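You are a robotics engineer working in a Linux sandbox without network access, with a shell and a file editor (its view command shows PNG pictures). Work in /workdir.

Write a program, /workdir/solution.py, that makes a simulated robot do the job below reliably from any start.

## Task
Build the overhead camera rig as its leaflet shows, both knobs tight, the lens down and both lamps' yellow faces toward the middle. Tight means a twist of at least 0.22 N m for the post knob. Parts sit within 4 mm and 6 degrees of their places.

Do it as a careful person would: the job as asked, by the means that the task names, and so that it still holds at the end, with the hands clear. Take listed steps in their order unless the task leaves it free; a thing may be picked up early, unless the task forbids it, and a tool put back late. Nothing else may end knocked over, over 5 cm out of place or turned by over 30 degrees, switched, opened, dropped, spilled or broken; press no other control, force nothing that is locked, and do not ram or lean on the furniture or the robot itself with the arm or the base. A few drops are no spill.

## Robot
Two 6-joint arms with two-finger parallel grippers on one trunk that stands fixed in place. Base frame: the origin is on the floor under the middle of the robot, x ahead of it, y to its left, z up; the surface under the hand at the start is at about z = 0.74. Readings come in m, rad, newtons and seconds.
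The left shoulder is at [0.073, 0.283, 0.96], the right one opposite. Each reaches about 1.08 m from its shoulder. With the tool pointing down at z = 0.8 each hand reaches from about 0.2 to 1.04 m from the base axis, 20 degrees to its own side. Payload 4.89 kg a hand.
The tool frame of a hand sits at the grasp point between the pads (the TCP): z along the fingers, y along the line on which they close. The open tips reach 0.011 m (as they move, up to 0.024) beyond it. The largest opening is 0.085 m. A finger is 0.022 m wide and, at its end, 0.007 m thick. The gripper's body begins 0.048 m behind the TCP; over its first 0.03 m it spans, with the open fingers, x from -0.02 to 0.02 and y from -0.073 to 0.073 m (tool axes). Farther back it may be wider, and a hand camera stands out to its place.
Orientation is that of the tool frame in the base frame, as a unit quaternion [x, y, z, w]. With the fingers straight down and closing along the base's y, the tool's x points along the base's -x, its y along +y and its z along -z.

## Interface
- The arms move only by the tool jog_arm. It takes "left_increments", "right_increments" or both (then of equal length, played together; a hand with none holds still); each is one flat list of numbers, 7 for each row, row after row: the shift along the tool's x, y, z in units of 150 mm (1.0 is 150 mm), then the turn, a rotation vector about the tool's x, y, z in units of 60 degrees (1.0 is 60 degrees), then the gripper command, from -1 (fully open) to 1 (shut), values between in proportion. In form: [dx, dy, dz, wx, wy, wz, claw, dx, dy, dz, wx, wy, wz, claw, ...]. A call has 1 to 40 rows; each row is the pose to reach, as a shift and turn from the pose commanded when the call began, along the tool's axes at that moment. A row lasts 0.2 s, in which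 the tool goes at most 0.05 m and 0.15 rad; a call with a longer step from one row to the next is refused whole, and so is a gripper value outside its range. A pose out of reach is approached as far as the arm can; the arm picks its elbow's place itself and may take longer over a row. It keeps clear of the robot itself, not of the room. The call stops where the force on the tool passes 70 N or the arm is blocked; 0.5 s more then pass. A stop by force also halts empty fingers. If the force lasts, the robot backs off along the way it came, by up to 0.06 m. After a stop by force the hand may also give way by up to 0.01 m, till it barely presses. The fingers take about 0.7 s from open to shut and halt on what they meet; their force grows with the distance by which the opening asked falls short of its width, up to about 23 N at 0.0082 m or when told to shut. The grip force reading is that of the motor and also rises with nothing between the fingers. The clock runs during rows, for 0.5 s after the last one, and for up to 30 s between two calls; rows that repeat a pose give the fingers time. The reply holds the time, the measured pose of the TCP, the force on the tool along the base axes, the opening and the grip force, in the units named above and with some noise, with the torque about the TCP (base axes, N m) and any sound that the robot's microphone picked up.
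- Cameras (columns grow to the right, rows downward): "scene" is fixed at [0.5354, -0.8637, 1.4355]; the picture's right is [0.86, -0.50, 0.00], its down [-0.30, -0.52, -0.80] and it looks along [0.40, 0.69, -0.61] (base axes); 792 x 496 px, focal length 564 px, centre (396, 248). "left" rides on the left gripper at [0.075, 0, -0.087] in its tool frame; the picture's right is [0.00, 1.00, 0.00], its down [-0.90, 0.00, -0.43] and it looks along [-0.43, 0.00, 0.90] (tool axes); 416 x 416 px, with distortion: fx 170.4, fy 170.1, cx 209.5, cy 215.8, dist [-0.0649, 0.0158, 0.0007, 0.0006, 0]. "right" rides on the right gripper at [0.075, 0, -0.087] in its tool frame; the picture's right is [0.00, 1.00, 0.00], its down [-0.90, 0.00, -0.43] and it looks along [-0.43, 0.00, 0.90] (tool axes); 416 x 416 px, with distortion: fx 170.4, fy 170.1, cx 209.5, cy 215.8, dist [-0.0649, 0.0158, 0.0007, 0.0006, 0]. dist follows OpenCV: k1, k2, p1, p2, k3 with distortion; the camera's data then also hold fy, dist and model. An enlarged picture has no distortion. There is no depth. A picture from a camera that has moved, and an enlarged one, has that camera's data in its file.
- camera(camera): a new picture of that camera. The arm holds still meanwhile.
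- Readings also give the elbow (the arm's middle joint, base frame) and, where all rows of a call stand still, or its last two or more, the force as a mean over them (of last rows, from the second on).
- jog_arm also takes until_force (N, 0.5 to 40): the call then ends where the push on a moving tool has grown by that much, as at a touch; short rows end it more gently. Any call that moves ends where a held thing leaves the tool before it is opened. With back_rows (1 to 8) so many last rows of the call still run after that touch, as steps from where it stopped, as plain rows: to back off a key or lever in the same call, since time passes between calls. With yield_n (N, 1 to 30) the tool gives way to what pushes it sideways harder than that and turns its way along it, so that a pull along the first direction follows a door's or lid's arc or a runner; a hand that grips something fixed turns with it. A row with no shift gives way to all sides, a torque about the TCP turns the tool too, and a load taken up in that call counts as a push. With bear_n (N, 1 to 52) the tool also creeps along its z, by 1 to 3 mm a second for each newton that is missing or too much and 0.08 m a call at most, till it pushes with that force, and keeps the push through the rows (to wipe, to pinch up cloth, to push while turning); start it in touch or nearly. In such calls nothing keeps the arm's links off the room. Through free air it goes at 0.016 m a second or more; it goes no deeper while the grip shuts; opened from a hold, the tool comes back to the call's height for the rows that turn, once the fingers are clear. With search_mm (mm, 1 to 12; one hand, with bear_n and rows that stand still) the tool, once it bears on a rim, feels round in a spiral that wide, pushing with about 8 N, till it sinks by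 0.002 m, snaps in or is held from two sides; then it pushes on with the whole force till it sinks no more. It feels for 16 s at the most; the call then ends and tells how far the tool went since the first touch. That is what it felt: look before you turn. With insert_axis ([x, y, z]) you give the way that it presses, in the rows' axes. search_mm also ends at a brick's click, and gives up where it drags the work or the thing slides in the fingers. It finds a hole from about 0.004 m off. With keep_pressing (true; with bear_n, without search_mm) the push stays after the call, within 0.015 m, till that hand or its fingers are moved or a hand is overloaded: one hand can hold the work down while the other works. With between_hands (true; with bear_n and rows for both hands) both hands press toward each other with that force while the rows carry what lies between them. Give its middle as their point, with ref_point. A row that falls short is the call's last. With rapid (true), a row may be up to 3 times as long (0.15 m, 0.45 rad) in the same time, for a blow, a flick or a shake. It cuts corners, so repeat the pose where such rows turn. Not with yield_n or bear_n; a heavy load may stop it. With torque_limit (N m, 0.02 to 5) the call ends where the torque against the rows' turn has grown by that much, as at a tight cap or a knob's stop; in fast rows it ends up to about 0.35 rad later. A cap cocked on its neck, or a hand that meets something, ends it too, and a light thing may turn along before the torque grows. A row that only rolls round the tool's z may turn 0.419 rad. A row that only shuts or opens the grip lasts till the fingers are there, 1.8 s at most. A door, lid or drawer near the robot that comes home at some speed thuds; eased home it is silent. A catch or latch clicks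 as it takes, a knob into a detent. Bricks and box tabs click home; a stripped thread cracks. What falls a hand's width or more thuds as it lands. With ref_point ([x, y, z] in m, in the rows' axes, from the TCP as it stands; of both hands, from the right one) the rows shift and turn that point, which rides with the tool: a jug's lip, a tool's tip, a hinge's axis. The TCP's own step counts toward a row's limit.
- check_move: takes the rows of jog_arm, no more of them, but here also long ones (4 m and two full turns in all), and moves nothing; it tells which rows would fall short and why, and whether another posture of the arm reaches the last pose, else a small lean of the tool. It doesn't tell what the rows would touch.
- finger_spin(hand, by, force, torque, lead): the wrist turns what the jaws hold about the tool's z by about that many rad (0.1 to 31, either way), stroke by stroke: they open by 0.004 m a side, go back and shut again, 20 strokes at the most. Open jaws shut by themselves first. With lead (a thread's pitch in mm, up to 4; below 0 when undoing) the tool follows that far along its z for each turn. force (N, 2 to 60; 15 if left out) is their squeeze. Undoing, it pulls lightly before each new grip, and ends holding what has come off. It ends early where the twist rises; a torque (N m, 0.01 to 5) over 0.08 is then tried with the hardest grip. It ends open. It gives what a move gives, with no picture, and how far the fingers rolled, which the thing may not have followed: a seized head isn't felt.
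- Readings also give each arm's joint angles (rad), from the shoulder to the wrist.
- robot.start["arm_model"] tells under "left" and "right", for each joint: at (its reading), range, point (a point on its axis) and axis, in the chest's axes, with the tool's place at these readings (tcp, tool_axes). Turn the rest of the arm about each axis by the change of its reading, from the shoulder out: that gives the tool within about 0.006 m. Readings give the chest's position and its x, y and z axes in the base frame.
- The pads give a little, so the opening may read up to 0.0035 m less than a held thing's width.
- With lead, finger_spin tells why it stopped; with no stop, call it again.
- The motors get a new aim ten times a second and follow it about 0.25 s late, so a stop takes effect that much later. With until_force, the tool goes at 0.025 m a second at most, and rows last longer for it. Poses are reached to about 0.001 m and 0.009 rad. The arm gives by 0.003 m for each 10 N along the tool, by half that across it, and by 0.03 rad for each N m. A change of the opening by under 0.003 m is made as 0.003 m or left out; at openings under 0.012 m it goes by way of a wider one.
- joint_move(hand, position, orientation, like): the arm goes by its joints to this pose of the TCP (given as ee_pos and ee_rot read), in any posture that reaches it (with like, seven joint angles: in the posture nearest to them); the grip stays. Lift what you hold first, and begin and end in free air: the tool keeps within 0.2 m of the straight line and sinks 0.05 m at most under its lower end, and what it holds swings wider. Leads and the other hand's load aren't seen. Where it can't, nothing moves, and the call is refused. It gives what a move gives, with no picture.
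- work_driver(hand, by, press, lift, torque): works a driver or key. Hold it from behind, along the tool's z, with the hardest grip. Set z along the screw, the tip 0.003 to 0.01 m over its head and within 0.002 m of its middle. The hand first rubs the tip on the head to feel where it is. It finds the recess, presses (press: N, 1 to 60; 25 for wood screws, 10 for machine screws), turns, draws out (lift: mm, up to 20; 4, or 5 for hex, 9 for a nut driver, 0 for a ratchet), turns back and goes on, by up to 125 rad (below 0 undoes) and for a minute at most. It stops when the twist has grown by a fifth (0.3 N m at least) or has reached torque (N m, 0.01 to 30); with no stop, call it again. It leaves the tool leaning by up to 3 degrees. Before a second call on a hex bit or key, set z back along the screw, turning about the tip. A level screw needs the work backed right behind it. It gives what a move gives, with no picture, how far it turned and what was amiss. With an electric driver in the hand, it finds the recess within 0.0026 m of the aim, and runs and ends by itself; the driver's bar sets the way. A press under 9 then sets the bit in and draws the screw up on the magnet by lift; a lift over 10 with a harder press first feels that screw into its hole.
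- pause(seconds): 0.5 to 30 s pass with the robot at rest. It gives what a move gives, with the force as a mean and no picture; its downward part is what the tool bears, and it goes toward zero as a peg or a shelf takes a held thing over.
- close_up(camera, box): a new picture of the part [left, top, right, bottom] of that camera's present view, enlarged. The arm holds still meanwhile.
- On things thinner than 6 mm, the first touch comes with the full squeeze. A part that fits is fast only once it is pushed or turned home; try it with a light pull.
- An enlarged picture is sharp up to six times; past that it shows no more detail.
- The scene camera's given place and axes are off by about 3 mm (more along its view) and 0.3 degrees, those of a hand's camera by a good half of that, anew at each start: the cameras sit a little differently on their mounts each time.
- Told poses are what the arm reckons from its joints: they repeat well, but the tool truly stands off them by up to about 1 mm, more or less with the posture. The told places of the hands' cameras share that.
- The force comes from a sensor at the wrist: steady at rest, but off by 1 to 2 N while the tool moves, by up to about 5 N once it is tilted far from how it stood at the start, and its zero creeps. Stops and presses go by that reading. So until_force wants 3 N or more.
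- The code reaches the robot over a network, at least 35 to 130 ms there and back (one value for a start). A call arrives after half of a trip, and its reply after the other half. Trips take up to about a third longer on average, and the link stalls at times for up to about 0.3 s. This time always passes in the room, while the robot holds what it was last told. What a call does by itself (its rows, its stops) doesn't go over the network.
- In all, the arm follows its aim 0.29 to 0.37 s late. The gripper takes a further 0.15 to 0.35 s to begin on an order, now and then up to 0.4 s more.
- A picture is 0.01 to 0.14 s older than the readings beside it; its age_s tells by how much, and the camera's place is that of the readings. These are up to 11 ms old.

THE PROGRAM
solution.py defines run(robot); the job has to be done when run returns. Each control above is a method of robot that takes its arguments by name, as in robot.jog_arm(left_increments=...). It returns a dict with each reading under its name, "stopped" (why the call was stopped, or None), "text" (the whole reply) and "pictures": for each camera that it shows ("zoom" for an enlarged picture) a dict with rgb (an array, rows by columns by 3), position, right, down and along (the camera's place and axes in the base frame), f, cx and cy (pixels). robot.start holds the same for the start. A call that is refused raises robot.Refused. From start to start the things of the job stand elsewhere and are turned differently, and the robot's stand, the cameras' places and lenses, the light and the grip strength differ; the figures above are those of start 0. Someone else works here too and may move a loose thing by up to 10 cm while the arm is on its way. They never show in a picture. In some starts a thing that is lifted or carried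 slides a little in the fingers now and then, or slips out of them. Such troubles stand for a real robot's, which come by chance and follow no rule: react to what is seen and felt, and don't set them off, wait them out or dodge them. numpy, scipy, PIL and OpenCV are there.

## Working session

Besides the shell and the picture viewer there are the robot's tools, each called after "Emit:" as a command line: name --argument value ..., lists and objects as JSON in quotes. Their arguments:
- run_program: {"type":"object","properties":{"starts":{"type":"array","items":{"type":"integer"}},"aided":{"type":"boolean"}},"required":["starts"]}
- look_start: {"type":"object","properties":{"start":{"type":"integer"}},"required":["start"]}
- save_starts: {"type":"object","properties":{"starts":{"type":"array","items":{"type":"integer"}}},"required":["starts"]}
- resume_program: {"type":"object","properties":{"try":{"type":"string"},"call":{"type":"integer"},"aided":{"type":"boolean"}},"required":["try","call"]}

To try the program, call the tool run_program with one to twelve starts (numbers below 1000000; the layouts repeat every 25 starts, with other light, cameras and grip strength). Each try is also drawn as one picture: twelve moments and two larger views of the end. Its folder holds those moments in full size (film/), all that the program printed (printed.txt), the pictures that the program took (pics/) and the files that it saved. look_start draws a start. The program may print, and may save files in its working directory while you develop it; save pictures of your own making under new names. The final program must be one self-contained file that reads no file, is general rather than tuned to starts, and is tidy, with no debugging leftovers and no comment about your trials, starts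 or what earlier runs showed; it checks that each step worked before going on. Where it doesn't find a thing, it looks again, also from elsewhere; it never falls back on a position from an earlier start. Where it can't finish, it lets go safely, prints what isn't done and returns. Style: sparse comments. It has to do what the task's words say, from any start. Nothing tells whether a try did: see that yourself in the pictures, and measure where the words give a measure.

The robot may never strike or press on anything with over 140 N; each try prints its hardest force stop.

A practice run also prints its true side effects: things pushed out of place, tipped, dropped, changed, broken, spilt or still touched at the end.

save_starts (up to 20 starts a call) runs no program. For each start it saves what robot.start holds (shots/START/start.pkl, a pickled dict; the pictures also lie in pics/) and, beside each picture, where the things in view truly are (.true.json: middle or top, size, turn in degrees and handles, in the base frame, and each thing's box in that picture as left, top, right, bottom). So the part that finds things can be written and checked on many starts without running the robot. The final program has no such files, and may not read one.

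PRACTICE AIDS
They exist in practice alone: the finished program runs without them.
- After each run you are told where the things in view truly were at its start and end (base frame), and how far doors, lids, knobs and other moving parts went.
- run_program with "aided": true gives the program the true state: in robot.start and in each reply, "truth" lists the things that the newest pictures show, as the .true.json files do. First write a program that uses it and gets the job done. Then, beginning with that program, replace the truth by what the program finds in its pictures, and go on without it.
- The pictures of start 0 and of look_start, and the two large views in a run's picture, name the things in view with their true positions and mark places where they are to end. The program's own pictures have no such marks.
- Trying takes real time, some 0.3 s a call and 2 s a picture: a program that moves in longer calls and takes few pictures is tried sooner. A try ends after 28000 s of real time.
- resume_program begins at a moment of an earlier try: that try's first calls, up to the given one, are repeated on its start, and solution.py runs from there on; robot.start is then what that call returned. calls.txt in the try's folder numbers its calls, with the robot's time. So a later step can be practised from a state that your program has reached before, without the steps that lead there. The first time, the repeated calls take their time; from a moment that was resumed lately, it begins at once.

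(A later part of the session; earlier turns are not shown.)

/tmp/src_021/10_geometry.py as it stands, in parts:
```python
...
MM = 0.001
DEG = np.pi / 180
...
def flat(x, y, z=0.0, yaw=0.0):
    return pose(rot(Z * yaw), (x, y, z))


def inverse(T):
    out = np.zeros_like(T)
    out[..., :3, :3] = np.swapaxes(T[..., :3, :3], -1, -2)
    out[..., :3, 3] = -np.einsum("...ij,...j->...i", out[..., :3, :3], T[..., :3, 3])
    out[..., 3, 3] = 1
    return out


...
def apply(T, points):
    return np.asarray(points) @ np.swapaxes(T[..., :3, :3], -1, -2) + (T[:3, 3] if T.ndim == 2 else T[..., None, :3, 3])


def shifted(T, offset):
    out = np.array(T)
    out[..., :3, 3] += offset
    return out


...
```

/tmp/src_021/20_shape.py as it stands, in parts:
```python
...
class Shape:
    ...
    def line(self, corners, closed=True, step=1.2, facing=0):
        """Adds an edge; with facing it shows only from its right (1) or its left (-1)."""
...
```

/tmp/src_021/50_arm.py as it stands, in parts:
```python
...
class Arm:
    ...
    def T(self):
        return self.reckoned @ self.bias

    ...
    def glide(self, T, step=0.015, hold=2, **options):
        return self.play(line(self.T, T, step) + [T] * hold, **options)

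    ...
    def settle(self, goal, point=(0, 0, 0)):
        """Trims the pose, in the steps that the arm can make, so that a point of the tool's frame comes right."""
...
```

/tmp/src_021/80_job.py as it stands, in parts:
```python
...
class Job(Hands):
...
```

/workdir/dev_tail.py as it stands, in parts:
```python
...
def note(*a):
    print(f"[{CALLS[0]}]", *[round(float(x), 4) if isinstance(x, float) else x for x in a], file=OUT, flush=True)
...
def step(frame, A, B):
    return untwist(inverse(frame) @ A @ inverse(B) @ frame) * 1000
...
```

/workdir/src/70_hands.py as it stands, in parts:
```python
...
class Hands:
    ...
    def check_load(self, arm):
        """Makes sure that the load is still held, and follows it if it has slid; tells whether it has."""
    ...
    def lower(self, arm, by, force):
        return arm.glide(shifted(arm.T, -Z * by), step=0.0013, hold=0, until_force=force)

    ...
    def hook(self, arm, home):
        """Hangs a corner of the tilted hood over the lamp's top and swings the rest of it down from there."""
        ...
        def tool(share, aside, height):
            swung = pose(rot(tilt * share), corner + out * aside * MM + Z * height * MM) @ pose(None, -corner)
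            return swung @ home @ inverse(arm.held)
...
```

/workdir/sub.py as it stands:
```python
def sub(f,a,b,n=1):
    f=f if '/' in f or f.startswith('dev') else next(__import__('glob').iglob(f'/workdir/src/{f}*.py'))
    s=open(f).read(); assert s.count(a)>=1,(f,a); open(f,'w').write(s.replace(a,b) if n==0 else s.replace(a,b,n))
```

```bash
cd /workdir; cat src/70_hands.py
```

```text
# ---------------------------------------------------------------- looking closely, taking and putting

VIEW_OFFSETS = np.array(list(itertools.product((BACK, 0.075), (0, 0.03, 0.07), (0, -0.04, 0.04), (0.028, 0.014, 0))))
SPIN, PITCH, TIGHT = 14.0, 1.25 * MM, 0.45
HOPS = np.vstack([np.zeros((1, 3)), circle(1.7, 0, n=6)[[0, 3, 1, 4, 2, 5]], circle(3.2, 0, n=10)]) * MM


class Lost(Trouble):
    def __init__(self, part):
        super().__init__(f"the {part.kind.name} is not where it was")
        self.part = part


def nearest_alike(kind, T, reference):
    copies = T @ kind.symmetries
    return copies[np.sum(copies[:, :3, :3] * reference[:3, :3], axis=(1, 2)).argmax()]


def apart(kind, A, B):
    """How far two poses of a part differ, in place and in angle."""
    A = nearest_alike(kind, A, B)
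    angle = angle_between(A[:3, 2], B[:3, 2]) if kind.turns > 4 else norm(rotvec(A[:3, :3].T @ B[:3, :3]))
    return norm(apply(A, kind.middle) - apply(B, kind.middle)), angle


def padded(points, margin):
    return np.vstack([points + margin * d for d in (X, Y, Z, -X, -Y, -Z)])


def outline_of(part):
    corners = part.kind.shape.corners
    return apply(part.T, corners[::1 + len(corners) // 60])


class Hands:
    def __init__(self, robot):
        self.link = Link(robot)
        self.arms = {arm.side: arm for arm in (Arm(self.link, name) for name in HANDS)}
        self.layout = Layout()

    def space(self, arm):
        return Space(arm, self.layout.table, self.layout.besides(arm.load), self.arms[-arm.side])

    def go(self, arm, T):
        stopped = arm.play(Router(self.space(arm), arm.T, T).rows())
        if stopped and arm.load and "left the tool" in stopped:
            self.check_load(arm)
            stopped = arm.play(Router(self.space(arm), arm.T, T).rows())
        if stopped or norm(arm.T[:3, 3] - T[:3, 3]) > 0.01:
            raise Trouble(f"the {arm.name} arm did not arrive ({stopped})")

    def park(self, arm):
        T = pose(DOWN, (0.44, arm.side * 0.6, 1.06))
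        if norm(arm.T[:3, 3] - T[:3, 3]) > 0.02:
            self.go(arm, T)

    def engage(self, side, opening):
        """The arm of that side, with the other one out of its way."""
        self.park(self.arms[-side])
        self.arms[side].jaws(opening)
        return self.arms[side]

    def bodies_besides(self, *parts):
        return [part.body for part in self.layout.parts if part not in parts]

    def stereo(self, arm, tools, part, points, margin):
        """Two enlarged pictures of points on a part, from either side of a spot near one of the tool poses."""
        offsets = np.tile(VIEW_OFFSETS, (len(tools), 1))
        back, rise, along, aside = offsets.T[..., None]
        tools = np.repeat(tools, len(VIEW_OFFSETS), axis=0)
        tools = shifted(tools, Z * rise - tools[:, :3, 2] * back + tools[:, :3, 0] * along)
        pairs = np.stack([shifted(tools, side * tools[:, :3, 1] * aside) for side in SIDES], axis=1)
        costs = 5 * norm((tools @ arm.mount)[:, :3, 3] - points.mean(0)) - 30 * aside[:, 0] + 2 * np.abs(along[:, 0])
        costs[~self.space(arm).allows(pairs, 0.012).all(1)] = np.inf
        best, bodies = (np.inf, backed(np.stack([tools[0]] * 2), 0)), self.bodies_besides(part)
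        for k in np.argsort(costs):
            if costs[k] >= best[0]:
                break
            hidden = 1 - np.mean([arm.sees(T, points, bodies) for T in pairs[k]])
            best = min(best, (costs[k] + 1.5 * hidden + 9 * (hidden > 0.97), pairs[k]), key=lambda option: option[0])
        views = []
        for T in sorted(best[1], key=lambda T: norm(T[:3, 3] - arm.T[:3, 3])):
            self.go(arm, T)
            views.append(arm.look(padded(points, margin), margin=2))
        return views

    def measure_loose(self, arm, part, tool):
        """Measures a loose part anew from close by; tells whether it lay about as thought."""
        views = self.stereo(arm, [tool], part, outline_of(part), 12 * MM)
        level = abs(outline_of(part)[:, 2].min() - TABLE) < 5 * MM and not part.askew
        found = fit_resting(part.kind, part.T, views, self.bodies_besides(part), 8 * MM, True, 3 * MM, 1e-4 if level else 0.1)
        seen = max(found, key=lambda other: other.score * (1 if apart(part.kind, other.T, part.T)[1] < 1 else 0.8))
        T = nearest_alike(part.kind, seen.T, part.T)
        note("  loose", part.kind.name, [round(other.score, 2) for other in found], step(flat(*part.middle), T, part.T))
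        if seen.score < 0.2:
            raise Lost(part)
        shift, turn = apart(part.kind, T, part.T)
        self.layout.move(part, T)
        return shift < 7 * MM and turn < 8 * DEG

    def measure_fixed(self, arm, part, tools, site, radius):
        """The pose of a part of the rig as this arm sees it round the site."""
        shape = part.kind.shape
        points = apply(part.T, shape.corners)
        points = points[norm(points - site) < radius]
        views = self.stereo(arm, tools, part, points[::1 + len(points) // 40], 8 * MM)
        tilt = MM / norm(shape.bounds[1] - part.kind.middle)
        frame = pose(None, site)
        turn = np.pi / 5 if part.kind.name == "knob" else 0.0
        fit = fit_edges(shape, part.T, views, frame, [4.5 * MM] * 3 + [0, 0, turn],
                        [3 * MM] * 3 + [tilt, tilt, 2 * tilt + turn], self.bodies_besides(part))
        note("  fixed", part.kind.name, round(fit.score, 2), fit.count, step(frame, fit.T, part.T), fit.sigma[:3] * 1000)
        return fit

    def check_load(self, arm):
        """Makes sure that the load is still held, and follows it if it has slid; tells whether it has."""
        part = arm.load
        kind, shape, (rock, spin) = part.kind, part.kind.shape, part.kind.play
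        if not arm.holds:
            raise Trouble(f"the {kind.name} has left the fingers")
        view = arm.look(padded(outline_of(Part(kind, arm.T @ arm.held)), 6 * MM), margin=2)
        tool = view.tool
        T, closing = tool @ arm.gripped, tool[:3, 1]
        across = unit(np.cross(closing, T[:3, 2]))
        frame = pose(np.stack([across, closing, np.cross(across, closing)], axis=1), apply(tool, Z * (tip(arm.width) - 8 * MM)))
        firm = refine_edges(shape, tool @ arm.held, [view], frame, [0.07 * MM] * 3 + [rock / 8, 0.001, spin / 8], prior=T)
        loose = [4 * MM, 0.5 * MM, 4 * MM, rock, 0.1, spin]
        fit = fit_edges(shape, T, [view], frame, [6 * MM, 0, 6 * MM, 0, 6 * DEG, spin * (spin > 0.1)], loose)
        if fit.score < 0.42:
            view = arm.look(padded(outline_of(Part(kind, T)), 0.035), margin=2)
            wide = fit_edges(shape, shifted(T, -Z * 0.01), [view], frame, [0.028, 0, 0.028, 0, 0.6, 0],
                             [0.03, 0.5 * MM, 0.03, rock, 0.5, spin])
            view = arm.look(padded(outline_of(Part(kind, wide.T)), 6 * MM), margin=2)
            wide = refine_edges(shape, wide.T, [view], frame, loose)
            note("  wide", round(wide.score, 2), wide.count, arm.pinches(shape, wide.T), step(frame, wide.T, T))
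            if arm.pinches(shape, wide.T) and wide.count > 0.4 * fit.count and wide.score > fit.score + 0.04:
                fit = wide
        slid = fit.score > 1.15 * firm.score + 0.03
        best = fit if slid else firm
        note("  load", "SLID" if slid else "", round(firm.score, 2), round(fit.score, 2), step(frame, firm.T, T), step(frame, fit.T, T), arm.width, arm.force)
        if max(fit.score, firm.score) < min(0.35, 0.65 * arm.clearest):
            raise Trouble(f"the {kind.name} does not show in the fingers")
        part.T, arm.held, arm.clearest = best.T, inverse(tool) @ best.T, max(arm.clearest, best.score)
        if slid:
            arm.gripped = arm.held
        return slid

    def close_in(self, arm, part, goal):
        self.go(arm, backed(goal))
        view = arm.look(padded(outline_of(part), 8 * MM))
        last = refine_edges(part.kind.shape, part.T, [view], pose(None, goal[:3, 3]), [MM] * 3 + [0.005] * 3, self.bodies_besides(part))
        note("  last", round(last.score, 2), last.count)
        if last.count > 30 and last.score < 0.2:
            raise Lost(part)
        start = backed(goal, 0.028)
        stopped = arm.glide(start, step=0.005, until_force=8)
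        if not stopped:
            arm.settle(start)
            stopped = arm.glide(shifted(arm.T, goal[:3, 3] - arm.T[:3, 3]), step=0.004, until_force=6)
        if stopped:
            arm.glide(backed(goal))
            raise Trouble("the fingers met something")

    def take(self, arm, part, carry):
        """Lifts a part; tells if instead it lay so differently that a new plan is needed."""
        grip = inverse(part.T) @ carry.take
        if not self.measure_loose(arm, part, carry.take):
            return False
        self.close_in(arm, part, part.T @ grip)
        arm.grip(max(0.0, carry.width - part.kind.squash * MM))
        note("  grip", arm.name, arm.width, carry.width, untwist(inverse(part.T @ grip) @ arm.T) * 1000)
        if not -0.2 * carry.width - 3 * MM < arm.width - carry.width < 3 * MM:
            raise Trouble(f"the fingers did not get the {part.kind.name}")
        arm.load, arm.grip_width, arm.clearest = part, arm.width, 0.42
        arm.held = arm.gripped = twist(untwist(inverse(arm.T) @ part.T @ grip) * [1, 0, 1, 0, 1, 0]) @ inverse(grip)
        arm.glide(shifted(arm.T, Z * LIFT), step=0.008)
        self.check_load(arm)
        return True

    def way_to_put(self, arm, T, rise, support=None):
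        """The cost, the part's pose and the opening for putting the load at a pose with the hold it has."""
        kind, parts = arm.load.kind, self.layout.besides(arm.load)
        copies = T @ kind.symmetries
        supports = [part for part in parts if support and part.kind is support]
        costs, openings = tool_access(arm.side, copies @ inverse(arm.held), np.full(len(copies), arm.width), rise,
                                      self.layout.table, parts, supports, lenience=1.4 * MM)
        return costs.min(), copies[costs.argmin()], openings[costs.argmin()]

    def bring(self, arm, T, height, support=None):
        """Carries the load to that height over a pose, high at first in case it has slid."""
        for _ in range(5):
            cost, T, opening = self.way_to_put(arm, T, height, support)
            if not np.isfinite(cost):
                break
            tools = np.array([shifted(T, Z * (height + extra)) @ inverse(arm.held) for extra in (0.035, 0.02, 0.008, 0)])
            allowed = self.space(arm).allows(tools, 0.0)
            self.go(arm, tools[allowed.argmax() if allowed.any() else -1])
            if self.check_load(arm):
                continue
            stopped = arm.glide(tools[-1], step=0.005, until_force=6)
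            if not self.check_load(arm) and not stopped:
                return T, opening
        raise Trouble(f"the {arm.load.kind.name} cannot be put as it is held")

    def lower(self, arm, by, force):
        return arm.glide(shifted(arm.T, -Z * by), step=0.0013, hold=0, until_force=force)

    def let_go(self, arm, opening):
        arm.jaws(opening)
        arm.load = None
        arm.glide(backed(arm.T), step=0.01)

    def set_down(self, arm, place):
        part = arm.load
        place, opening = self.bring(arm, place, 8 * MM)
        self.lower(arm, 14 * MM, 4)
        note("  set down", (arm.T @ arm.held)[2, 3] - place[2, 3], arm.force)
        if (arm.T @ arm.held)[2, 3] - place[2, 3] > 4 * MM:
            raise Trouble(f"the {part.kind.name} does not come down on the table")
        tool = arm.T
        self.let_go(arm, opening)
        part.T, part.askew = place, False
        self.measure_loose(arm, part, tool)

    def set_aside(self, arm):
        """Lays the load on a free place, whichever way the hold allows."""
        part = arm.load
        arm.glide(shifted(arm.T, Z * (part.kind.depth * MM + HOVER)), step=0.004, until_force=12)
        self.check_load(arm)
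        for rest in part.kind.rests:
            for _, place in itertools.islice(self.layout.free_places(part, part.T, self.layout.besides(part), rest), 40):
                if self.way_to_put(arm, place, LIFT)[0] < 1.5:
                    return self.set_down(arm, place)
        raise Trouble(f"there is no place for the {part.kind.name}")

    def drop_off(self, arm):
        """Lowers a load of unknown pose over a free place till it touches, and lets go."""
        part = arm.load
        for _, place in itertools.islice(self.layout.free_places(part, part.T, self.layout.besides(part), part.kind.rests[0]), 40):
            T = pose(arm.T[:3, :3], apply(place, part.kind.middle) * [1, 1, 0] + Z * (TABLE + 0.15))
            if self.space(arm).allows(np.array([T, shifted(T, -Z * 0.06)]), 0.01).all():
                self.go(arm, T)
                break
        for _ in range(4):
            if arm.glide(shifted(arm.T, -Z * 0.06), step=0.002, hold=0, until_force=5):
                break
        self.layout.forget(part)
        self.let_go(arm, min(OPEN, arm.width + SLACKS[0]))

    def hook(self, arm, home):
        """Hangs a corner of the tilted hood over the lamp's top and swings the rest of it down from there."""
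        corners = apply(home, rectangle(25, 13, 30) * MM)
        corner = corners[norm(corners - shoulder(arm.side)).argmin()]
        out = home[:3, :2] @ np.sign(apply(inverse(home), corner)[:2])
        tilt = np.cross(Z, out) * 6.5 * DEG

        def tool(share, aside, height):
            swung = pose(rot(tilt * share), corner + out * aside * MM + Z * height * MM) @ pose(None, -corner)
            return swung @ home @ inverse(arm.held)
        stops = [arm.T, tool(1, 2.2, 4), tool(1, 2.2, -3), tool(1, -1.3, -3), tool(0, -1.3, -4), tool(0, 0, -6)]
        return arm.play([T for A, B in zip(stops, stops[1:]) for T in [*line(A, B, 0.003), B]], until_force=10)

    def insert(self, arm, home):
        """Lowers the load into its seat; where it meets the rim, it feels for the hole and tries round about."""
        kind = arm.load.kind
        depth, seated = kind.depth * MM, kind.proud * MM + 2.2 * MM

        def height():
            return (arm.T @ arm.held)[2, 3] - home[2, 3]

        ahead = arm.T[:3, 0] - arm.T[:3, 2] * np.sign(arm.T[2, 0])
        for hop in apply(flat(0, 0, 0, np.arctan2(ahead[1], ahead[0])), HOPS):
            entry = shifted(home, hop + Z * (depth + 5 * MM)) @ inverse(arm.held)
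            arm.glide(entry, step=0.005)
            arm.settle(entry, arm.held[:3, 3])
            off = step(home, arm.T @ arm.held, home)
            stopped = self.lower(arm, depth + 11 * MM, 4 if kind.gentle else 7)
            note("  probe", hop[:2] * 1000, off, "->", round(height() * 1000, 1), bool(stopped))
            begun = seated < height() < depth - 4 * MM
            if kind.feel and (begun or (seated < height() < depth + 3 * MM and not hop.any())):
                arm.play([arm.T] * 2, bear_n=20, search_mm=4, insert_axis=(-arm.T[2, :3]).tolist())
                note("  search", step(home, arm.T @ arm.held, home))
                stopped = None
            elif begun:
                stopped = self.lower(arm, height() + 9 * MM, 7 if kind.gentle else 20)
                note("  push", round(height() * 1000, 1), bool(stopped))
            if not stopped or not arm.holds:
                self.check_load(arm)
            if height() < -4 * MM:
                raise Trouble(f"the {kind.name} did not meet its seat")
            if height() < seated:
                return
            arm.glide(shifted(arm.T, Z * (depth + 5 * MM - height())), step=0.005)
            self.check_load(arm)
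        raise Trouble(f"the {kind.name} does not go into its seat")

    def tighten(self, arm, home):
        """Spins the knob down its stud, with the hand set right over it again after each few turns."""
        top = (arm.T[2, 3] - home[2, 3]) - arm.load.kind.proud * MM
        arm.load = None
        for spins in range(1, 8):
            reply = self.link.call("finger_spin", hand=arm.name, by=SPIN, force=15, torque=TIGHT, lead=PITCH / MM)
            arm.claw = 1 - 2 * arm.width / OPEN
            note("  spin", (arm.T[:3, 3] - home[:3, 3]) * 1000, reply["fingers rolled"], reply["stopped"])
            if reply["stopped"]:
                return "torque" in reply["stopped"]
            left = max(0.0, KINDS["knob"].proud * MM - spins * SPIN / (2 * np.pi) * PITCH)
            arm.glide(flat(*(home[:3, 3] + Z * (top + left)), yaw_of(arm.T @ pose(DOWN))) @ pose(DOWN), step=0.004)
        return False
```

```bash
cd /workdir; cat src/80_job.py dev_tail.py build.sh exp/hook.py tools_log.sh
```

```text
# ---------------------------------------------------------------- the job

SURVEY_SPOTS = {1: ((0.56, 0.42), (0.79, 0.42), (0.77, 0.12), (0.56, 0.12)),
                -1: ((0.56, -0.48), (0.79, -0.48), (0.77, -0.18), (0.56, -0.18))}
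TILES = ((4, 10, 212, 218), (204, 10, 412, 218), (4, 130, 212, 338), (204, 130, 412, 338))
TRIES = 7


class Job(Hands):
    def pictures_of_table(self, side):
        arm, views = self.engage(side, OPEN), []
        R = rot(-15 * DEG * Y) @ DOWN
        for x, y in SURVEY_SPOTS[side]:
            self.go(arm, pose(R, np.array([x, y, 1.15]) - R @ arm.mount[:3, 3]))
            if arm.mount is arm.told_mount:
                arm.calibrate()
            views += [arm.picture(box) for box in TILES]
        if arm.wood is None:
            arm.wood = wood_tone(views)
        for view in views:
            view.wood = arm.wood
        return views

    def survey(self):
        layout = self.layout
        views = [view for side in SIDES for view in self.pictures_of_table(side)]
        first = not layout.parts
        if first:
            layout.table.map_outline(views)
        if len(layout.rig) == 1:
            layout.seats[0].part = None
        for part in layout.loose:
            seen = fit_resting(part.kind, part.T, views_of(part.kind, part.T, views), self.bodies_besides(part), flips=False)[0]
            if seen.score < 0.3 and not part.askew:
                note("gone", part.kind.name, round(seen.score, 2))
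                layout.forget(part)
        for toppled in (False, True)[not first:]:
            if layout.missing:
                found = detect(views, layout.table, layout.missing, layout.parts, toppled)
                layout.parts += found
                note("found", [(part.kind.name, round(part.score, 2), part.middle * 1000, part.T[2, :3]) for part in found] if toppled else len(found))
        layout.table.map_clutter(views, layout.parts)
        if layout.missing:
            raise Trouble("not found: " + ", ".join(kind.name for kind in layout.missing))

    def stage(self, part, carry, place):
        """Sets a part down at another place on the table."""
        if carry is None:
            raise Trouble(f"the {part.kind.name} cannot be taken as it lies")
        arm = self.engage(carry.side, carry.take_opening)
        if self.take(arm, part, carry):
            self.set_down(arm, place)

    def drag(self, goal, hands):
        layout = self.layout
        for _ in range(5):
            shift, turn = apart(layout.base.kind, layout.base.T, goal)
            if shift < 5 * MM and turn < 1.5 * DEG:
                return
            way, holds = layout.drag(goal, hands)
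            grips = {self.arms[side]: inverse(way[0]) @ tools[0] for side, (tools, _) in holds.items()}
            for arm in self.arms.values():
                self.park(arm)
            for arm, grip in grips.items():
                arm.jaws(holds[arm.side][1].min())
                tool = layout.base.T @ grip
                fit = self.measure_fixed(arm, layout.base, [tool], tool[:3, 3], 0.1)
                if fit.score < 0.25:
                    raise Lost(layout.base)
                self.close_in(arm, layout.base, fit.T @ grip)
                arm.grip()
                if abs(arm.width - 30.8 * MM) > 3 * MM:
                    raise Trouble("the fingers did not get the socket")
            start = layout.base.T
            count = int(max(norm(apply(way[-1], SOCKETS) - apply(start, SOCKETS))) / 0.006) + 1
            poses = between(start, way[-1], np.minimum(np.arange(1, count + 3) / count, 1))
            stopped = self.link.play({arm: list(poses @ inverse(start) @ arm.T) for arm in grips})
            note("  dragged", stopped, [arm.force for arm in grips])
            layout.move(layout.base, way[-1])
            for arm in grips:
                arm.jaws(holds[arm.side][1].min())
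            views = []
            for arm in grips:
                arm.glide(backed(arm.T), step=0.01)
                views.append(arm.look(padded(outline_of(layout.base), 0.01)))
            seen = fit_resting(layout.base.kind, layout.base.T, views, self.bodies_besides(layout.base), 8 * MM, False)[0]
            note("  base", round(seen.score, 2), seen.T[:3, 3] * 1000, yaw_of(seen.T) / DEG)
            layout.move(layout.base, seen.T)
        raise Trouble("the base does not come to its place")

    def place_base(self):
        layout = self.layout
        layout.seats[0].part = next(part for part in layout.parts if part.kind.name == "base")
        for _ in range(6):
            pulled, goal, way, blockers = layout.base_way()
            if not blockers:
                break
            seat = [seat for seat in layout.seats if seat.kind is blockers[0].kind][-1]
            note("BLOCKER", seat.kind.name)
            self.stage(blockers[0], *layout.staging(blockers[0], seat, goal, [Part(layout.base.kind, T) for T in way[::2]])[1:])
        else:
            raise Trouble("the base's way does not come clear")
        self.drag(pulled, 1)
        self.drag(goal, 2)
        layout.order_twins()

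    def fetch_far_parts(self):
        """Brings forward what the rig would shut in."""
        layout = self.layout
        for part in layout.loose:
            seat = [seat for seat in layout.seats if seat.kind is part.kind][-1]
            if layout.shut_in(part, seat):
                cost, carry, place = layout.staging(part, seat, layout.base.T)
                note("FETCH", part.kind.name, cost)
                if cost < 3:
                    self.stage(part, carry, place)

    def find_seat(self, arm, seat, tool):
        """Where a part has to end, as the arm that brings it sees the place."""
        home = seat.on.part.T @ seat.T
        mouth = home[:3, 3] + Z * seat.kind.depth * MM
        anchors = [(stud.part, apply(stud.part.T, Z * 192 * MM), 0.03) for stud in seat.studs]
        anchors = anchors or [(seat.on.part, mouth, 0.09 if seat.kind.name == "dish" else max(0.04, norm(seat.kind.shape.bounds[1, :2]) + 0.012))]
        found = []
        for part, site, radius in anchors:
            tools = [shifted(tool, (site - mouth) * share) for share in ((0, 0.4, 0.8, 1.2) if seat.studs else (0,))]
            fit = self.measure_fixed(arm, part, tools, site, radius)
            if fit.score < 0.25:
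                raise Trouble(f"the {part.kind.name} is not where it was")
            found.append(apply(fit.T @ inverse(part.T), site))
        along = found[1] - found[0] if seat.studs else (fit.T @ seat.T)[:3, 0]
        return flat(*(np.mean(found, axis=0) - Z * seat.kind.depth * MM), np.arctan2(along[1], along[0]))

    def mount(self, seat, part, carry):
        kind = part.kind
        arm = self.engage(carry.side, carry.take_opening)
        home = self.find_seat(arm, seat, carry.put)
        if not self.take(arm, part, carry):
            return
        turned, opening = self.bring(arm, home, kind.depth * MM + 6 * MM, seat.on.kind)
        self.insert(arm, turned)
        tool = arm.T
        tight = kind.name != "knob" or self.tighten(arm, turned)
        self.let_go(arm, opening)
        part.T, part.askew = home, False
        fit = self.measure_fixed(arm, part, [tool], part.middle, 0.2)
        shift, turn = apply(fit.T, kind.middle) - apply(home, kind.middle), apart(kind, fit.T, home)[1]
        note("  VERIFY", kind.name, round(fit.score, 2), shift * 1000, round(turn / DEG, 1))
        if fit.score < 0.22:
            raise Lost(part)
        if norm(shift[:2]) > 3 * MM or abs(shift[2]) > 4.5 * MM or turn > 5 * DEG or not tight:
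            part.T, part.askew = fit.T, True
            raise Trouble(f"the {kind.name} does not sit right")
        seat.part, part.T = part, fit.T

    def assemble(self):
        layout = self.layout
        for kind in KINDS.values():
            if kind.name in ("dish", "post") and any(part.kind is kind for part in layout.loose):
                self.fetch_far_parts()
            for _ in range(8):
                if all(seat.part for seat in layout.seats if seat.kind is kind):
                    break
                seat, part, carry = layout.pairing(kind)[0]
                cost, first, place = layout.staging(part, seat, layout.base.T) if carry.cost > 2 else (np.inf, None, None)
                if np.isfinite(carry.cost) and carry.cost < cost + 1:
                    note("MOUNT", kind.name, round(carry.cost, 2), carry.side, "lean", [round(np.arccos(-T[2, 2]) / DEG) for T in (carry.take, carry.put)], "t", self.link.readings["t"])
                    self.mount(seat, part, carry)
                else:
                    note("STAGE", kind.name, cost)
                    self.stage(part, first, place)
            else:
                raise Trouble(f"the {kind.name} does not get to its seat")

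    def free_hands(self):
        for arm in self.arms.values():
            if arm.load and arm.holds:
                try:
                    self.set_aside(arm)
                except Trouble as trouble:
                    note("aside failed", trouble)
                    if arm.load and arm.holds:
                        self.drop_off(arm)
            if arm.load:
                self.layout.forget(arm.load)
                arm.load = None
            if arm.shut:
                arm.jaws(min(OPEN, arm.width + SLACKS[1]))
                arm.glide(backed(arm.T), step=0.005, until_force=10)

    def work(self):
        self.free_hands()
        self.survey()
        if len(self.layout.rig) < 2:
            self.place_base()
        self.assemble()
        for arm in self.arms.values():
            self.park(arm)


def run(robot):
    job = Job(robot)
    for _ in range(TRIES):
        try:
            job.work()
            return
        except Trouble as trouble:
            print("Trouble:", trouble)
            if isinstance(trouble, Lost) and trouble.part not in job.layout.rig[1:]:
                job.layout.forget(trouble.part)
    print("Not done:", ", ".join(seat.kind.name for seat in job.layout.seats if not seat.part))


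# dev only
import pickle, resource, sys, time, traceback
np.set_printoptions(precision=1, suppress=True, linewidth=200)
LOG = []
CALLS = [0]
SHOTS = [0]
OUT = open("log.txt", "w")
def note(*a):
    print(f"[{CALLS[0]}]", *[round(float(x), 4) if isinstance(x, float) else x for x in a], file=OUT, flush=True)
def print(*a, _print=print, **k):
    if "file" not in k: note("PRINT", *a)
    _print(*a, **k)
def step(frame, A, B):
    return untwist(inverse(frame) @ A @ inverse(B) @ frame) * 1000
_call = Link.call
def _logged(self, control, **kw):
    r = _call(self, control, **kw)
    CALLS[0] += 1
    low = r["text"].lower()
    if any(w in low for w in ("sound", "click", "thud", "crack", "heard", "microphone")): note("TEXT", [l for l in r["text"].split("\n") if not l.startswith(("left", "right", "chest", "t:"))])
    if r["stopped"] and "until_force" not in kw: note("STOP", control, r["stopped"])
    return r
Link.call = _logged
_picture = Arm.picture
def _pic(self, box):
    v = _picture(self, box); v.number = CALLS[0]; v.width = self.width * 1000; v.index = SHOTS[0]; SHOTS[0] += 1
    return v
Arm.picture = _pic
def _name(shape):
    return next((k.name for k in KINDS.values() if k.shape is shape), None)
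VIEWS = {}
def _pack(v):
    if v.number not in VIEWS:
        VIEWS[v.number] = {k: x for k, x in v.__dict__.items() if k not in ("labels", "blinds", "rgb")}
    return v.number
_fit = fit_edges
def fit_edges(shape, T, views, frame, spans, sigmas, others=()):
    fit = _fit(shape, T, views, frame, spans, sigmas, others)
    if len(views) <= 2 and _name(shape) and views and views[0].number > CALLS[0] - 8 and sys._getframe(2).f_code.co_name not in ("detect", "survey"):
        LOG.append(dict(call=views[-1].number, kind=_name(shape), prior=T, frame=frame, spans=spans, sigmas=sigmas, fit=fit.T, score=fit.score,
                        others=[(_name(s), U) for s, U in others], why=sys._getframe(1).f_code.co_name, views=[_pack(v) for v in views]))
    return fit
STATES = {}
SURVEYS = []
def _state(job):
    L = job.layout
    return dict(parts=[(p.kind.name, p.T, p.score, p.askew) for p in L.parts], table=dict(L.table.__dict__, cells=None, gaps=L.table.gaps.astype(np.float16)),
                seats=[(s.kind.name, s.nominal(np.eye(4)), L.parts.index(s.part) if s.part in L.parts else None) for s in L.seats],
                arms={k: (a.mount, a.told_mount, a.wood, a.claw) for k, a in job.arms.items()})
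def _checkpoint(name):
    inner = getattr(Job, name)
    def outer(self, *a, **k):
        STATES[CALLS[0]] = _state(self)
        return inner(self, *a, **k)
    setattr(Job, name, outer)
for _n in ("mount", "stage", "survey"): _checkpoint(_n)
_table = Job.pictures_of_table
def _tab(self, *a):
    views = _table(self, *a)
    SURVEYS.append([_pack(v) for v in views])
    return views
Job.pictures_of_table = _tab
_run = run
def run(robot):
    try:
        _run(robot)
    except BaseException:
        note(traceback.format_exc()[-900:]); print("CRASH")
    finally:
        pickle.dump(dict(fits=LOG, views=VIEWS, states=STATES, surveys=SURVEYS), open("fits.pkl", "wb"))
        note("cpu", time.process_time(), "rss", resource.getrusage(0).ru_maxrss // 1024)
#!/bin/bash
# ./build.sh -> dev build with logging; ./build.sh final -> clean build
cd /workdir
if [ "$1" = final ]; then cat src/*.py | python3 tools_strip.py > solution.py; else cat src/*.py dev_tail.py $1 > solution.py; fi
python3 -m py_compile solution.py && wc -l solution.py

_insert = Job.insert
def _ins(self, arm, home):
    if arm.load.kind.name != "hood":
        return _insert(self, arm, home)
    height = lambda: round(((arm.T @ arm.held)[2, 3] - home[2, 3]) * 1000, 1)
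    def at(d):
        h = home @ pose(None, np.array([*d, 0]) * MM)
        entry = shifted(h, Z * 0.035) @ inverse(arm.held)
        arm.glide(entry, step=0.005); arm.settle(entry, arm.held[:3, 3])
        return h, step(home, arm.T @ arm.held, home)
    def out():
        arm.glide(shifted(arm.T, Z * (0.035 - height() * MM)), step=0.005)
    for d in [(x, 0) for x in (-2, -1.4, -0.7, 0, 0.7, 1.4, 2)] + [(0, y) for y in (-1.6, -0.8, 0.8, 1.6)]:
        h, off = at(d)
        self.lower(arm, 0.016, 6); note("straight", d, off[:2], height()); out()
    self.check_load(arm)
    for d in [(0, 0), (1.5, 0), (-1.5, 0), (0, 1.5), (0, -1.5), (1.5, 1.5), (-1.5, -1.5), (1.5, -1.5), (-1.5, 1.5), (2.5, 0), (-2.5, 0), (0, 2.5), (0, -2.5)]:
        h, off = at(d)
        s = self.hook(arm, h); a = height(); f = arm.force
        s2 = self.lower(arm, a * MM + 0.004, 7); note("hook", d, bool(s), a, f, "->", height()); out()
        self.check_load(arm)
    _insert(self, arm, home)
    raise SystemExit
Job.insert = _ins
TRIES = 2
#!/bin/bash
# tools_log.sh RUNDIR [grep pattern] -> compact log
sed -e 's/np.float64(\([^)]*\))/\1/g; s/array(//g; s/\([0-9]\)\. /\1 /g; s/\([0-9]\)\.\]/\1]/g; s/-0 /0 /g; s/  */ /g; s/\[ /[/g; s/ \]/]/g' $1/log.txt | grep -E "${2:-.}" | cut -c1-${3:-200}
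```

```bash
cd /workdir; python3 - <<'E'
from sub import sub
sub('70','''            return swung @ home @ inverse(arm.held)
''','''            return swung @ shifted(home, Z * 0.03) @ inverse(arm.held)
''')
E
./build.sh exp/hook.py
```

```text
2207 solution.py
```

Emit:
run_program --starts '[5,7]' --aided true

```text
start 5: the program ran to its end; ended at 594 s after 351 calls; force stops 0; side effects: rg hood1 is still touched; picture: runs/023_start5/film.png
truly, at the start (base frame, m): rig base middle [0.845, -0.041, 0.76], turned -94.0 degrees; prop dish middle [0.951, -0.301, 0.756], turned -174.0 degrees; cross bar middle [0.707, -0.075, 0.754], turned -90.0 degrees; square post middle [0.758, 0.368, 0.75], turned -120.0 degrees; camera cradle middle [0.802, -0.436, 0.75], turned 98.0 degrees; pocket camera middle [0.697, -0.345, 0.766], turned 157.0 degrees; diffuser hood middle [0.997, -0.126, 0.756], turned 18.0 degrees; microphone middle [0.919, -0.432, 0.773], turned -92.0 degrees; video lamp middle [0.719, 0.196, 0.781], turned 3.0 degrees; microphone windscreen middle [1.018, -0.432, 0.761], turned 0.0 degrees; diffuser hood middle [0.638, 0.12, 0.756], turned 101.0 degrees; square post middle [0.812, 0.27, 0.75], turned -95.0 degrees; video lamp middle [0.894, 0.186, 0.781], turned 179.0 degrees; post knob middle [0.71, -0.473, 0.75], turned 81.0 degrees; post knob middle [0.814, -0.273, 0.75], turned -120.0 degrees; chili relish pot middle [0.677, 0.51, 0.758], turned -90.0 degrees
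truly, at the end (base frame, m): rig base middle [0.831, -0.039, 0.76], turned -90.0 degrees; prop dish middle [0.851, -0.039, 0.768], turned -145.0 degrees; cross bar middle [0.707, -0.075, 0.754], turned -90.0 degrees; square post middle [0.758, 0.368, 0.75], turned -120.0 degrees; camera cradle middle [0.802, -0.436, 0.75], turned 98.0 degrees; pocket camera middle [0.697, -0.345, 0.766], turned 157.0 degrees; diffuser hood middle [0.795, -0.144, 0.821], turned -1.0 degrees; microphone middle [0.919, -0.432, 0.773], turned -92.0 degrees; video lamp middle [0.796, 0.066, 0.793], turned -1.0 degrees; microphone windscreen middle [1.018, -0.432, 0.761], turned 0.0 degrees; diffuser hood middle [0.638, 0.12, 0.756], turned 101.0 degrees; square post middle [0.812, 0.27, 0.75], turned -95.0 degrees; video lamp middle [0.795, -0.143, 0.793], turned 179.0 degrees; post knob middle [0.71, -0.473, 0.75], turned 81.0 degrees; post knob middle [0.814, -0.273, 0.75], turned -120.0 degrees; artichoke fritter middle [0.677, 0.61, 0.758], turned -114.0 degrees
CRASH

start 7: the program ran to its end; ended at 647 s after 335 calls; force stops 0; side effects: rg hood0 is still touched; picture: runs/023_start7/film.png
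truly, at the start (base frame, m): rig base middle [0.834, -0.083, 0.76], turned -84.0 degrees; prop dish middle [1.005, -0.367, 0.756], turned -73.0 degrees; cross bar middle [0.707, -0.075, 0.754], turned -90.0 degrees; square post middle [0.725, 0.345, 0.75], turned -81.0 degrees; camera cradle middle [1.058, -0.186, 0.75], turned 128.0 degrees; pocket camera middle [0.78, -0.396, 0.766], turned 19.0 degrees; diffuser hood middle [0.859, 0.35, 0.756], turned -102.0 degrees; microphone middle [0.921, -0.348, 0.773], turned 90.0 degrees; video lamp middle [0.64, -0.021, 0.781], turned 167.0 degrees; microphone windscreen middle [0.667, -0.352, 0.761], turned 77.0 degrees; diffuser hood middle [0.779, 0.158, 0.756], turned 1.0 degrees; square post middle [0.909, 0.246, 0.75], turned -72.0 degrees; video lamp middle [0.671, 0.253, 0.781], turned -137.0 degrees; post knob middle [0.884, -0.408, 0.75], turned 159.0 degrees; post knob middle [0.82, -0.49, 0.75], turned 23.0 degrees; chili relish pot middle [0.677, 0.51, 0.758], turned -90.0 degrees
truly, at the end (base frame, m): rig base middle [0.834, -0.083, 0.76], turned -84.0 degrees; prop dish middle [0.854, -0.081, 0.768], turned -37.0 degrees; cross bar middle [0.707, -0.075, 0.754], turned -90.0 degrees; square post middle [0.725, 0.345, 0.75], turned -81.0 degrees; camera cradle middle [1.058, -0.186, 0.75], turned 128.0 degrees; pocket camera middle [0.78, -0.396, 0.766], turned 19.0 degrees; diffuser hood middle [0.859, 0.35, 0.756], turned -102.0 degrees; microphone middle [0.921, -0.348, 0.773], turned 90.0 degrees; video lamp middle [0.81, -0.191, 0.793], turned -174.0 degrees; microphone windscreen middle [0.667, -0.352, 0.761], turned 77.0 degrees; diffuser hood middle [0.811, -0.19, 0.821], turned 6.0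 degrees; square post middle [0.841, 0.24, 0.75], turned 60.0 degrees; video lamp middle [0.788, 0.018, 0.793], turned 6.0 degrees; post knob middle [0.884, -0.408, 0.75], turned 159.0 degrees; artichoke fritter middle [0.677, 0.61, 0.758], turned -114.0 degrees; chili relish pot middle [0.677, 0.51, 0.758], turned -90.0 degrees
CRASH
```

```bash
cd /workdir; for s in 5 7; do ./tools_log.sh runs/023_start$s 'straight|hook|PRINT|SLID'; done
```

```text
[138] load SLID 0.6 0.73 [0.1 0 0.1 -0.5 -0.6 0.1] [1.4 0.1 -0.3 1.4 12.4 0.7] 0.026 [-0.8 0.2 -0.8]
[171] load SLID 0.52 0.67 [0.1 0 0 0.4 -0.4 0.1] [0.6 -0.1 -0.6 5.3 -1.5 -0.3] 0.026 [-0.3 0.3 -1.1]
[207] load SLID 0.44 0.73 [0.1 0 0.1 0.1 -0.1 -0.4] [1.1 0 -0.2 -4.5 -6.4 -3.4] 0.0336 [-0.1 0.3 -0.3]
[209] load SLID 0.24 0.64 [0 0 0 0 0 0.1] [-0.3 0 -3.9 1.7 11.4 0.6] 0.0336 [-0.2 1 -0.2]
[216] straight (-2, 0) [-2.2 0.2] 29.9
[223] straight (-1.4, 0) [-1.2 0.4] 30.7
[229] straight (-0.7, 0) [-0.6 0.6] 30.6
[236] straight (0, 0) [0.2 -0.4] 19.2
[243] straight (0.7, 0) [0.6 -0.3] 31.0
[250] straight (1.4, 0) [1.6 -0.4] 30.7
[257] straight (2, 0) [1.8 -0.7] 30.9
[262] straight (0, -1.6) [0.1 -1.8] 30.6
[265] straight (0, -0.8) [0.1 -0.4] 19.5
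[269] straight (0, 0.8) [0 0.7] 32.3
[272] straight (0, 1.6) [0.2 1.9] 32.3
[274] load SLID 0.29 0.65 [0 0 0 0 0.1 0] [-0.1 0 -1.3 2.5 -4.1 0.6] 0.0336 [-0.6 1.4 -0.9]
[277] hook (0, 0) False 24.1 [-0.4 1 0] -> 0.7
[282] hook (1.5, 0) True 31.2 [-1.2 1.4 1.9] -> 31.2
[289] hook (-1.5, 0) True 31.1 [-0.6 1.2 1.8] -> 31.1
[294] hook (0, 1.5) False 24.4 [-0.3 1.3 -0.4] -> 0.7
[299] hook (0, -1.5) True 31.3 [-0.5 0.9 0.2] -> 31.2
[304] hook (1.5, 1.5) False 24.0 [0.2 1.4 -0.6] -> 1.6
[309] hook (-1.5, -1.5) True 30.6 [-0.3 0.8 0.2] -> 30.5
[318] hook (1.5, -1.5) True 31.5 [-1 1.2 -0.4] -> 31.1
[323] hook (-1.5, 1.5) False 24.6 [0.5 1.4 -0.2] -> 1.5
[328] hook (2.5, 0) True 35.1 [-1.5 1.1 1.3] -> 35.1
[335] hook (-2.5, 0) False 23.9 [-0.8 0.9 -0.1] -> 0.9
[341] hook (0, 2.5) False 24.6 [-0.9 1.2 -1.4] -> 1.0
[347] hook (0, -2.5) True 30.9 [-0.7 0.7 1.2] -> 30.8
[351] PRINT CRASH
[164] load SLID 0.5 0.62 [0 0 0 0.4 -0.1 0.1] [1.1 0 -1.4 5.9 21.8 -0.2] 0.026 [0.1 0.4 -0.2]
[197] load SLID 0.56 0.76 [0.2 -0.1 0.1 0 -0.2 0.7] [0.5 -0.1 0.2 -1.6 -6.7 2.9] 0.0335 [-0.1 -0.6 0]
[205] straight (-2, 0) [-2.2 -0.1] 27.9
[209] straight (-1.4, 0) [-1.1 -0.2] 27.8
[212] straight (-0.7, 0) [-0.1 -0.1] 27.8
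[215] straight (0, 0) [0.1 0.6] 28.1
[218] straight (0.7, 0) [0.9 -0.5] 18.8
[221] straight (1.4, 0) [0.8 0.3] 18.8
[225] straight (2, 0) [2.3 -0.4] 18.9
[229] straight (0, -1.6) [-0.6 -1.9] 27.9
[232] straight (0, -0.8) [0.4 -0.6] 27.9
[236] straight (0, 0.8) [-0.3 0.7] 27.7
[240] straight (0, 1.6) [0.4 1.9] 27.8
[246] hook (0, 0) False 23.9 [-0.6 -0.4 0.5] -> -1.7
[251] hook (1.5, 0) False 23.8 [-0.5 -0.3 1.1] -> -2.0
[256] hook (-1.5, 0) False 23.9 [0 0.5 0] -> -1.9
[261] hook (0, 1.5) False 24.2 [0.1 -0.3 0.9] -> -1.8
[266] hook (0, -1.5) False 27.7 [1.4 0.2 6.3] -> 27.7
[272] hook (1.5, 1.5) False 24.3 [0 0.1 0.2] -> -1.6
[277] hook (-1.5, -1.5) False 28.1 [0.6 2.1 7.3] -> 28.1
[283] hook (1.5, -1.5) False 28.3 [-0.3 0.4 6.4] -> 28.3
[290] hook (-1.5, 1.5) False 24.0 [-0.6 -0.3 0.6] -> -2.0
[296] hook (2.5, 0) False 24.2 [0 -0.2 0.6] -> -1.4
[301] hook (-2.5, 0) False 27.9 [0.9 0.1 6.8] -> 28.0
[307] hook (0, 2.5) False 23.9 [0.6 -0.7 -0.1] -> -2.0
[312] hook (0, -2.5) False 28.0 [1.9 0.3 6.5] -> 28.2
[335] PRINT CRASH
```

```bash
cd /workdir; for s in 0 1 3 5 6 7 8 9 10 11; do echo == $s; ./tools_log.sh runs/021_start$s 'MOUNT|probe' | awk '/MOUNT/{on=($3=="hood"); if(on) print $0; next} on{print}' | sed -e 's/^\[[0-9]*\] *//; s/probe//' | awk '/MOUNT/{print; n=0; next} {n++; if(n<=7 || $(NF-1)<25) print}' | cut -c1-90; done
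```

```text
== 0
MOUNT hood 0.06 -1 lean [0, 0] t 464.4
 [0 0] [0.3 0.6 34.8 -2.4 0.4 3.6] -> -0.8 True
MOUNT hood 0.06 1 lean [0, 0] t 529.8
 [0 0] [0.1 0.4 35 4 2.6 -2.6] -> -0.5 True
== 1
MOUNT hood 0.28 -1 lean [30, 30] t 399.4
 [0 0] [0.3 0.1 34.5 1.8 -3.2 -3.1] -> 0.6 True
MOUNT hood 0.06 1 lean [0, 0] t 459.1
 [0 0] [-0.4 -0.1 34.5 -0.7 2.4 -2.7] -> -0.5 True
== 3
MOUNT hood 0.35 1 lean [30, 30] t 404.5
 [0 0] [-0.3 0.2 34.7 4 0.1 -1.5] -> 0.8 True
MOUNT hood 0.1 1 lean [10, 10] t 461.3
 [0 0] [-0.2 0.3 35.2 -1.7 2.5 -0.8] -> 0.2 True
== 5
MOUNT hood 0.25 -1 lean [20, 20] t 288.4
 [0 0] [0.3 -0.3 34.5 -4 -1.7 3.1] -> -0.9 True
MOUNT hood 0.06 1 lean [0, 0] t 346.0
 [0 0] [0.6 -0.3 35.2 -3.7 2.8 -1] -> 29.3 True
 [-1.7 0] [1.7 -0.1 34.7 3.6 -0.2 -3.3] -> 29.1 True
 [1.7 0] [-1.5 -0.2 35.3 4.6 -1.1 -2.8] -> 29.2 True
 [-0.8 -1.5] [0.5 1.9 34.7 -1.1 5 -2.4] -> 29.4 True
 [0.8 1.5] [-1.2 -2 34.5 -0.7 2.7 -2.5] -> 29.5 True
 [0.9 -1.5] [-0.7 1.2 35.4 -0.6 2.8 -2.5] -> 29.0 True
 [-0.9 1.5] [0.6 -1.3 34.6 -0.8 2.8 -2.7] -> 29.4 True
MOUNT hood 0.04 1 lean [0, 0] t 577.8
 [0 0] [-0.4 -0.5 35 -3.4 -0.8 -4.3] -> 28.9 True
 [-1.7 0] [1.6 0.4 34.8 -1.6 -0.9 3.6] -> 29.1 True
 [1.7 0] [-2 0 35.3 -3.3 2.6 4.3] -> 29.0 True
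 [-0.9 -1.5] [0.5 1 34.9 -2 -0.7 -3.9] -> 29.4 True
 [0.9 1.5] [-0.5 -1.3 35.3 -2.1 -0.7 -4.5] -> 29.5 True
 [0.8 -1.5] [-1 1.4 35.3 0.6 0.1 3] -> 29.4 True
 [-0.8 1.5] [0.6 -1.3 35.4 1 0.2 4] -> 29.5 True
MOUNT hood 0.04 1 lean [0, 0] t 799.3
 [0 0] [0.5 0.5 34.9 -1.7 0.4 5] -> 28.9 True
 [-1.7 0] [1.6 0.1 35.3 0.6 3 -4] -> 28.6 True
 [1.7 0] [-1.4 0 35.4 0.8 3 3.2] -> 28.9 True
 [-0.8 -1.5] [0.3 1.5 35.4 1.5 -1.6 3.5] -> 28.9 True
 [0.8 1.5] [-0.3 -1.5 35.2 1.4 -1.5 -4] -> 28.8 True
 [0.9 -1.5] [-0.7 1 35.3 1.4 -1.6 2.4] -> 28.7 True
 [-0.9 1.5] [1 -2 35.4 1.3 -1.5 -4.5] -> 28.8 True
MOUNT hood 0.04 1 lean [0, 0] t 1014.1
 [0 0] [0.4 0 35.1 1.2 -0.6 1.2] -> -0.0 True
== 6
MOUNT hood 0.64 1 lean [30, 30] t 418.5
 [0 0] [0 -0.4 35.2 0.6 -1.8 -1.8] -> 0.2 True
MOUNT hood 0.08 1 lean [0, 0] t 468.9
 [0 0] [-0.1 0.3 35.3 4.2 0.5 -2.5] -> -0.8 True
== 7
MOUNT hood 0.05 -1 lean [10, 10] t 320.7
 [0 0] [-0.2 -0.6 34.7 -1.3 -1.1 -4.9] -> 28.7 True
 [-1.7 -0.2] [-1.5 -0.5 34.6 0.6 -1.1 -3.8] -> 28.6 True
 [1.7 0.2] [1.7 -0.5 34.8 5.2 2.4 -2.7] -> -1.1 True
MOUNT hood 0.26 1 lean [0, 0] t 396.0
 [0 0] [0.1 0.1 34.8 -1.3 -2.3 -1.1] -> 0.1 True
== 8
MOUNT hood 0.41 1 lean [20, 20] t 325.1
 [0 0] [-0.5 -0.2 34.7 -3.4 1.2 -3.6] -> -0.1 True
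MOUNT hood 0.01 1 lean [0, 0] t 378.3
 [0 0] [0.4 0 34.6 -1.2 -2.3 -3.4] -> -1.3 True
== 9
MOUNT hood 0.04 -1 lean [0, 0] t 448.3
 [0 0] [0.2 -0.4 34.7 -2.4 3.5 -0.9] -> -1.1 True
MOUNT hood 0.02 1 lean [0, 0] t 507.8
 [0 0] [0.2 -0.2 35.1 -1.2 -1.2 -1.3] -> -0.5 True
== 10
MOUNT hood 0.09 -1 lean [10, 10] t 371.2
 [0 0] [0.1 0 34.7 4.4 -1.7 2.1] -> 29.5 True
 [-1.7 0] [1.8 0.2 35.1 0.9 -5.7 0.8] -> 29.6 True
 [1.7 0] [-1.6 -0.1 35 1.4 1.5 -0.1] -> 28.9 True
 [-0.9 -1.5] [1 1.4 34.9 1.3 1.5 0.2] -> 29.5 True
 [0.9 1.5] [-0.7 -1.4 35 -2.1 -4.5 0.6] -> 29.7 True
 [0.8 -1.5] [-0.4 1.2 35.3 -0.9 1.6 1.9] -> 29.5 True
 [-0.8 1.5] [0.5 -1 35.4 1.6 1.3 -1.6] -> 29.5 True
MOUNT hood 0.01 -1 lean [0, 0] t 583.7
 [0 0] [0.3 -0.2 34.8 -1.8 -0.1 2.4] -> -1.2 True
MOUNT hood 0.25 1 lean [0, 0] t 643.8
 [0 0] [0.6 0.3 34.7 3.9 0.4 2.6] -> 0.1 True
== 11
MOUNT hood 0.12 1 lean [10, 10] t 619.1
 [0 0] [-0.3 0.6 34.9 2.1 2.2 -1] -> -0.6 True
MOUNT hood 0.06 1 lean [0, 0] t 671.0
 [0 0] [-0.2 -0.5 35.1 4.1 -1.1 0] -> -0.4 True
```

```bash
cd /workdir; python3 - <<'E'
from sub import sub
sub('70','''        out = home[:3, :2] @ np.sign(apply(inverse(home), corner)[:2])
        tilt = np.cross(Z, out) * 6.5 * DEG
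''','''        signs = np.sign(apply(inverse(home), corner)[:2])
        out, tilt = home[:3, :2] @ signs, np.cross(Z, home[:3, :2] @ (signs * [6.5, 12])) * DEG
''')
sub('70','''tool(1, 2.2, 4), tool(1, 2.2, -3), tool(1, -1.3, -3), tool(0, -1.3, -4), tool(0, 0, -6)]''','''tool(1, 3, 5), tool(1, 3, -3.3), tool(1, -2.5, -3.3), tool(0, -2.5, -4), tool(0, 0, -8)]''')
sub('70','''[*line(A, B, 0.003), B]], until_force=10)''','''[*line(A, B, 0.003), B, B]], until_force=10)''')
E
cat > exp/hook.py <<'E'

_insert = Job.insert
def _ins(self, arm, home):
    if arm.load.kind.name != "hood":
        return _insert(self, arm, home)
    height = lambda: round(((arm.T @ arm.held)[2, 3] - home[2, 3]) * 1000, 1)
    def at(d, dz=0):
        h = home @ flat(d[0] * MM, d[1] * MM, dz * MM, d[2] * DEG)
        entry = shifted(h, Z * 0.035) @ inverse(arm.held)
        arm.glide(entry, step=0.005); arm.settle(entry, arm.held[:3, 3])
        return h, step(home, arm.T @ arm.held, home)
    def out():
        arm.glide(shifted(arm.T, Z * (0.035 - height() * MM)), step=0.005)
    def touch():
        h, off = at((0, 2.5, 0)); self.lower(arm, 0.016, 6); a = height(); out(); return a - 29.5
    dz = touch(); note("touch", dz, home[:3, 0], arm.T[:3, 0])
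    for d in [(0, 0, 0), (0, 0, 1), (0, 0, -1), (0, 0, 2), (0, 0, -2), (0, 0, 3), (0, 0, -3)]:
        h, off = at(d)
        self.lower(arm, 0.016, 6); note("straight", d, off[:2], height()); out()
    for k, d in enumerate([(0, 0, 0), (2, 0, 0), (-2, 0, 0), (0, 2, 0), (0, -2, 0), (2, 2, 0), (-2, -2, 0), (2, -2, 0), (-2, 2, 0), (0, 0, 2), (0, 0, -2), (0, 0, 4), (0, 0, -4), (3, 0, 0), (-3, 0, 0), (0, 3, 0), (0, -3, 0)]):
        if k % 4 == 0:
            self.check_load(arm); dz = touch(); note("touch", dz)
        h, off = at(d, dz)
        s = self.hook(arm, h); a = height(); f = arm.force
        s2 = self.lower(arm, 0.006, 7); note("hook", d, bool(s), a, f, "->", height()); out()
    raise SystemExit
Job.insert = _ins
TRIES = 2
E
./build.sh exp/hook.py
```

```text
2209 solution.py
```

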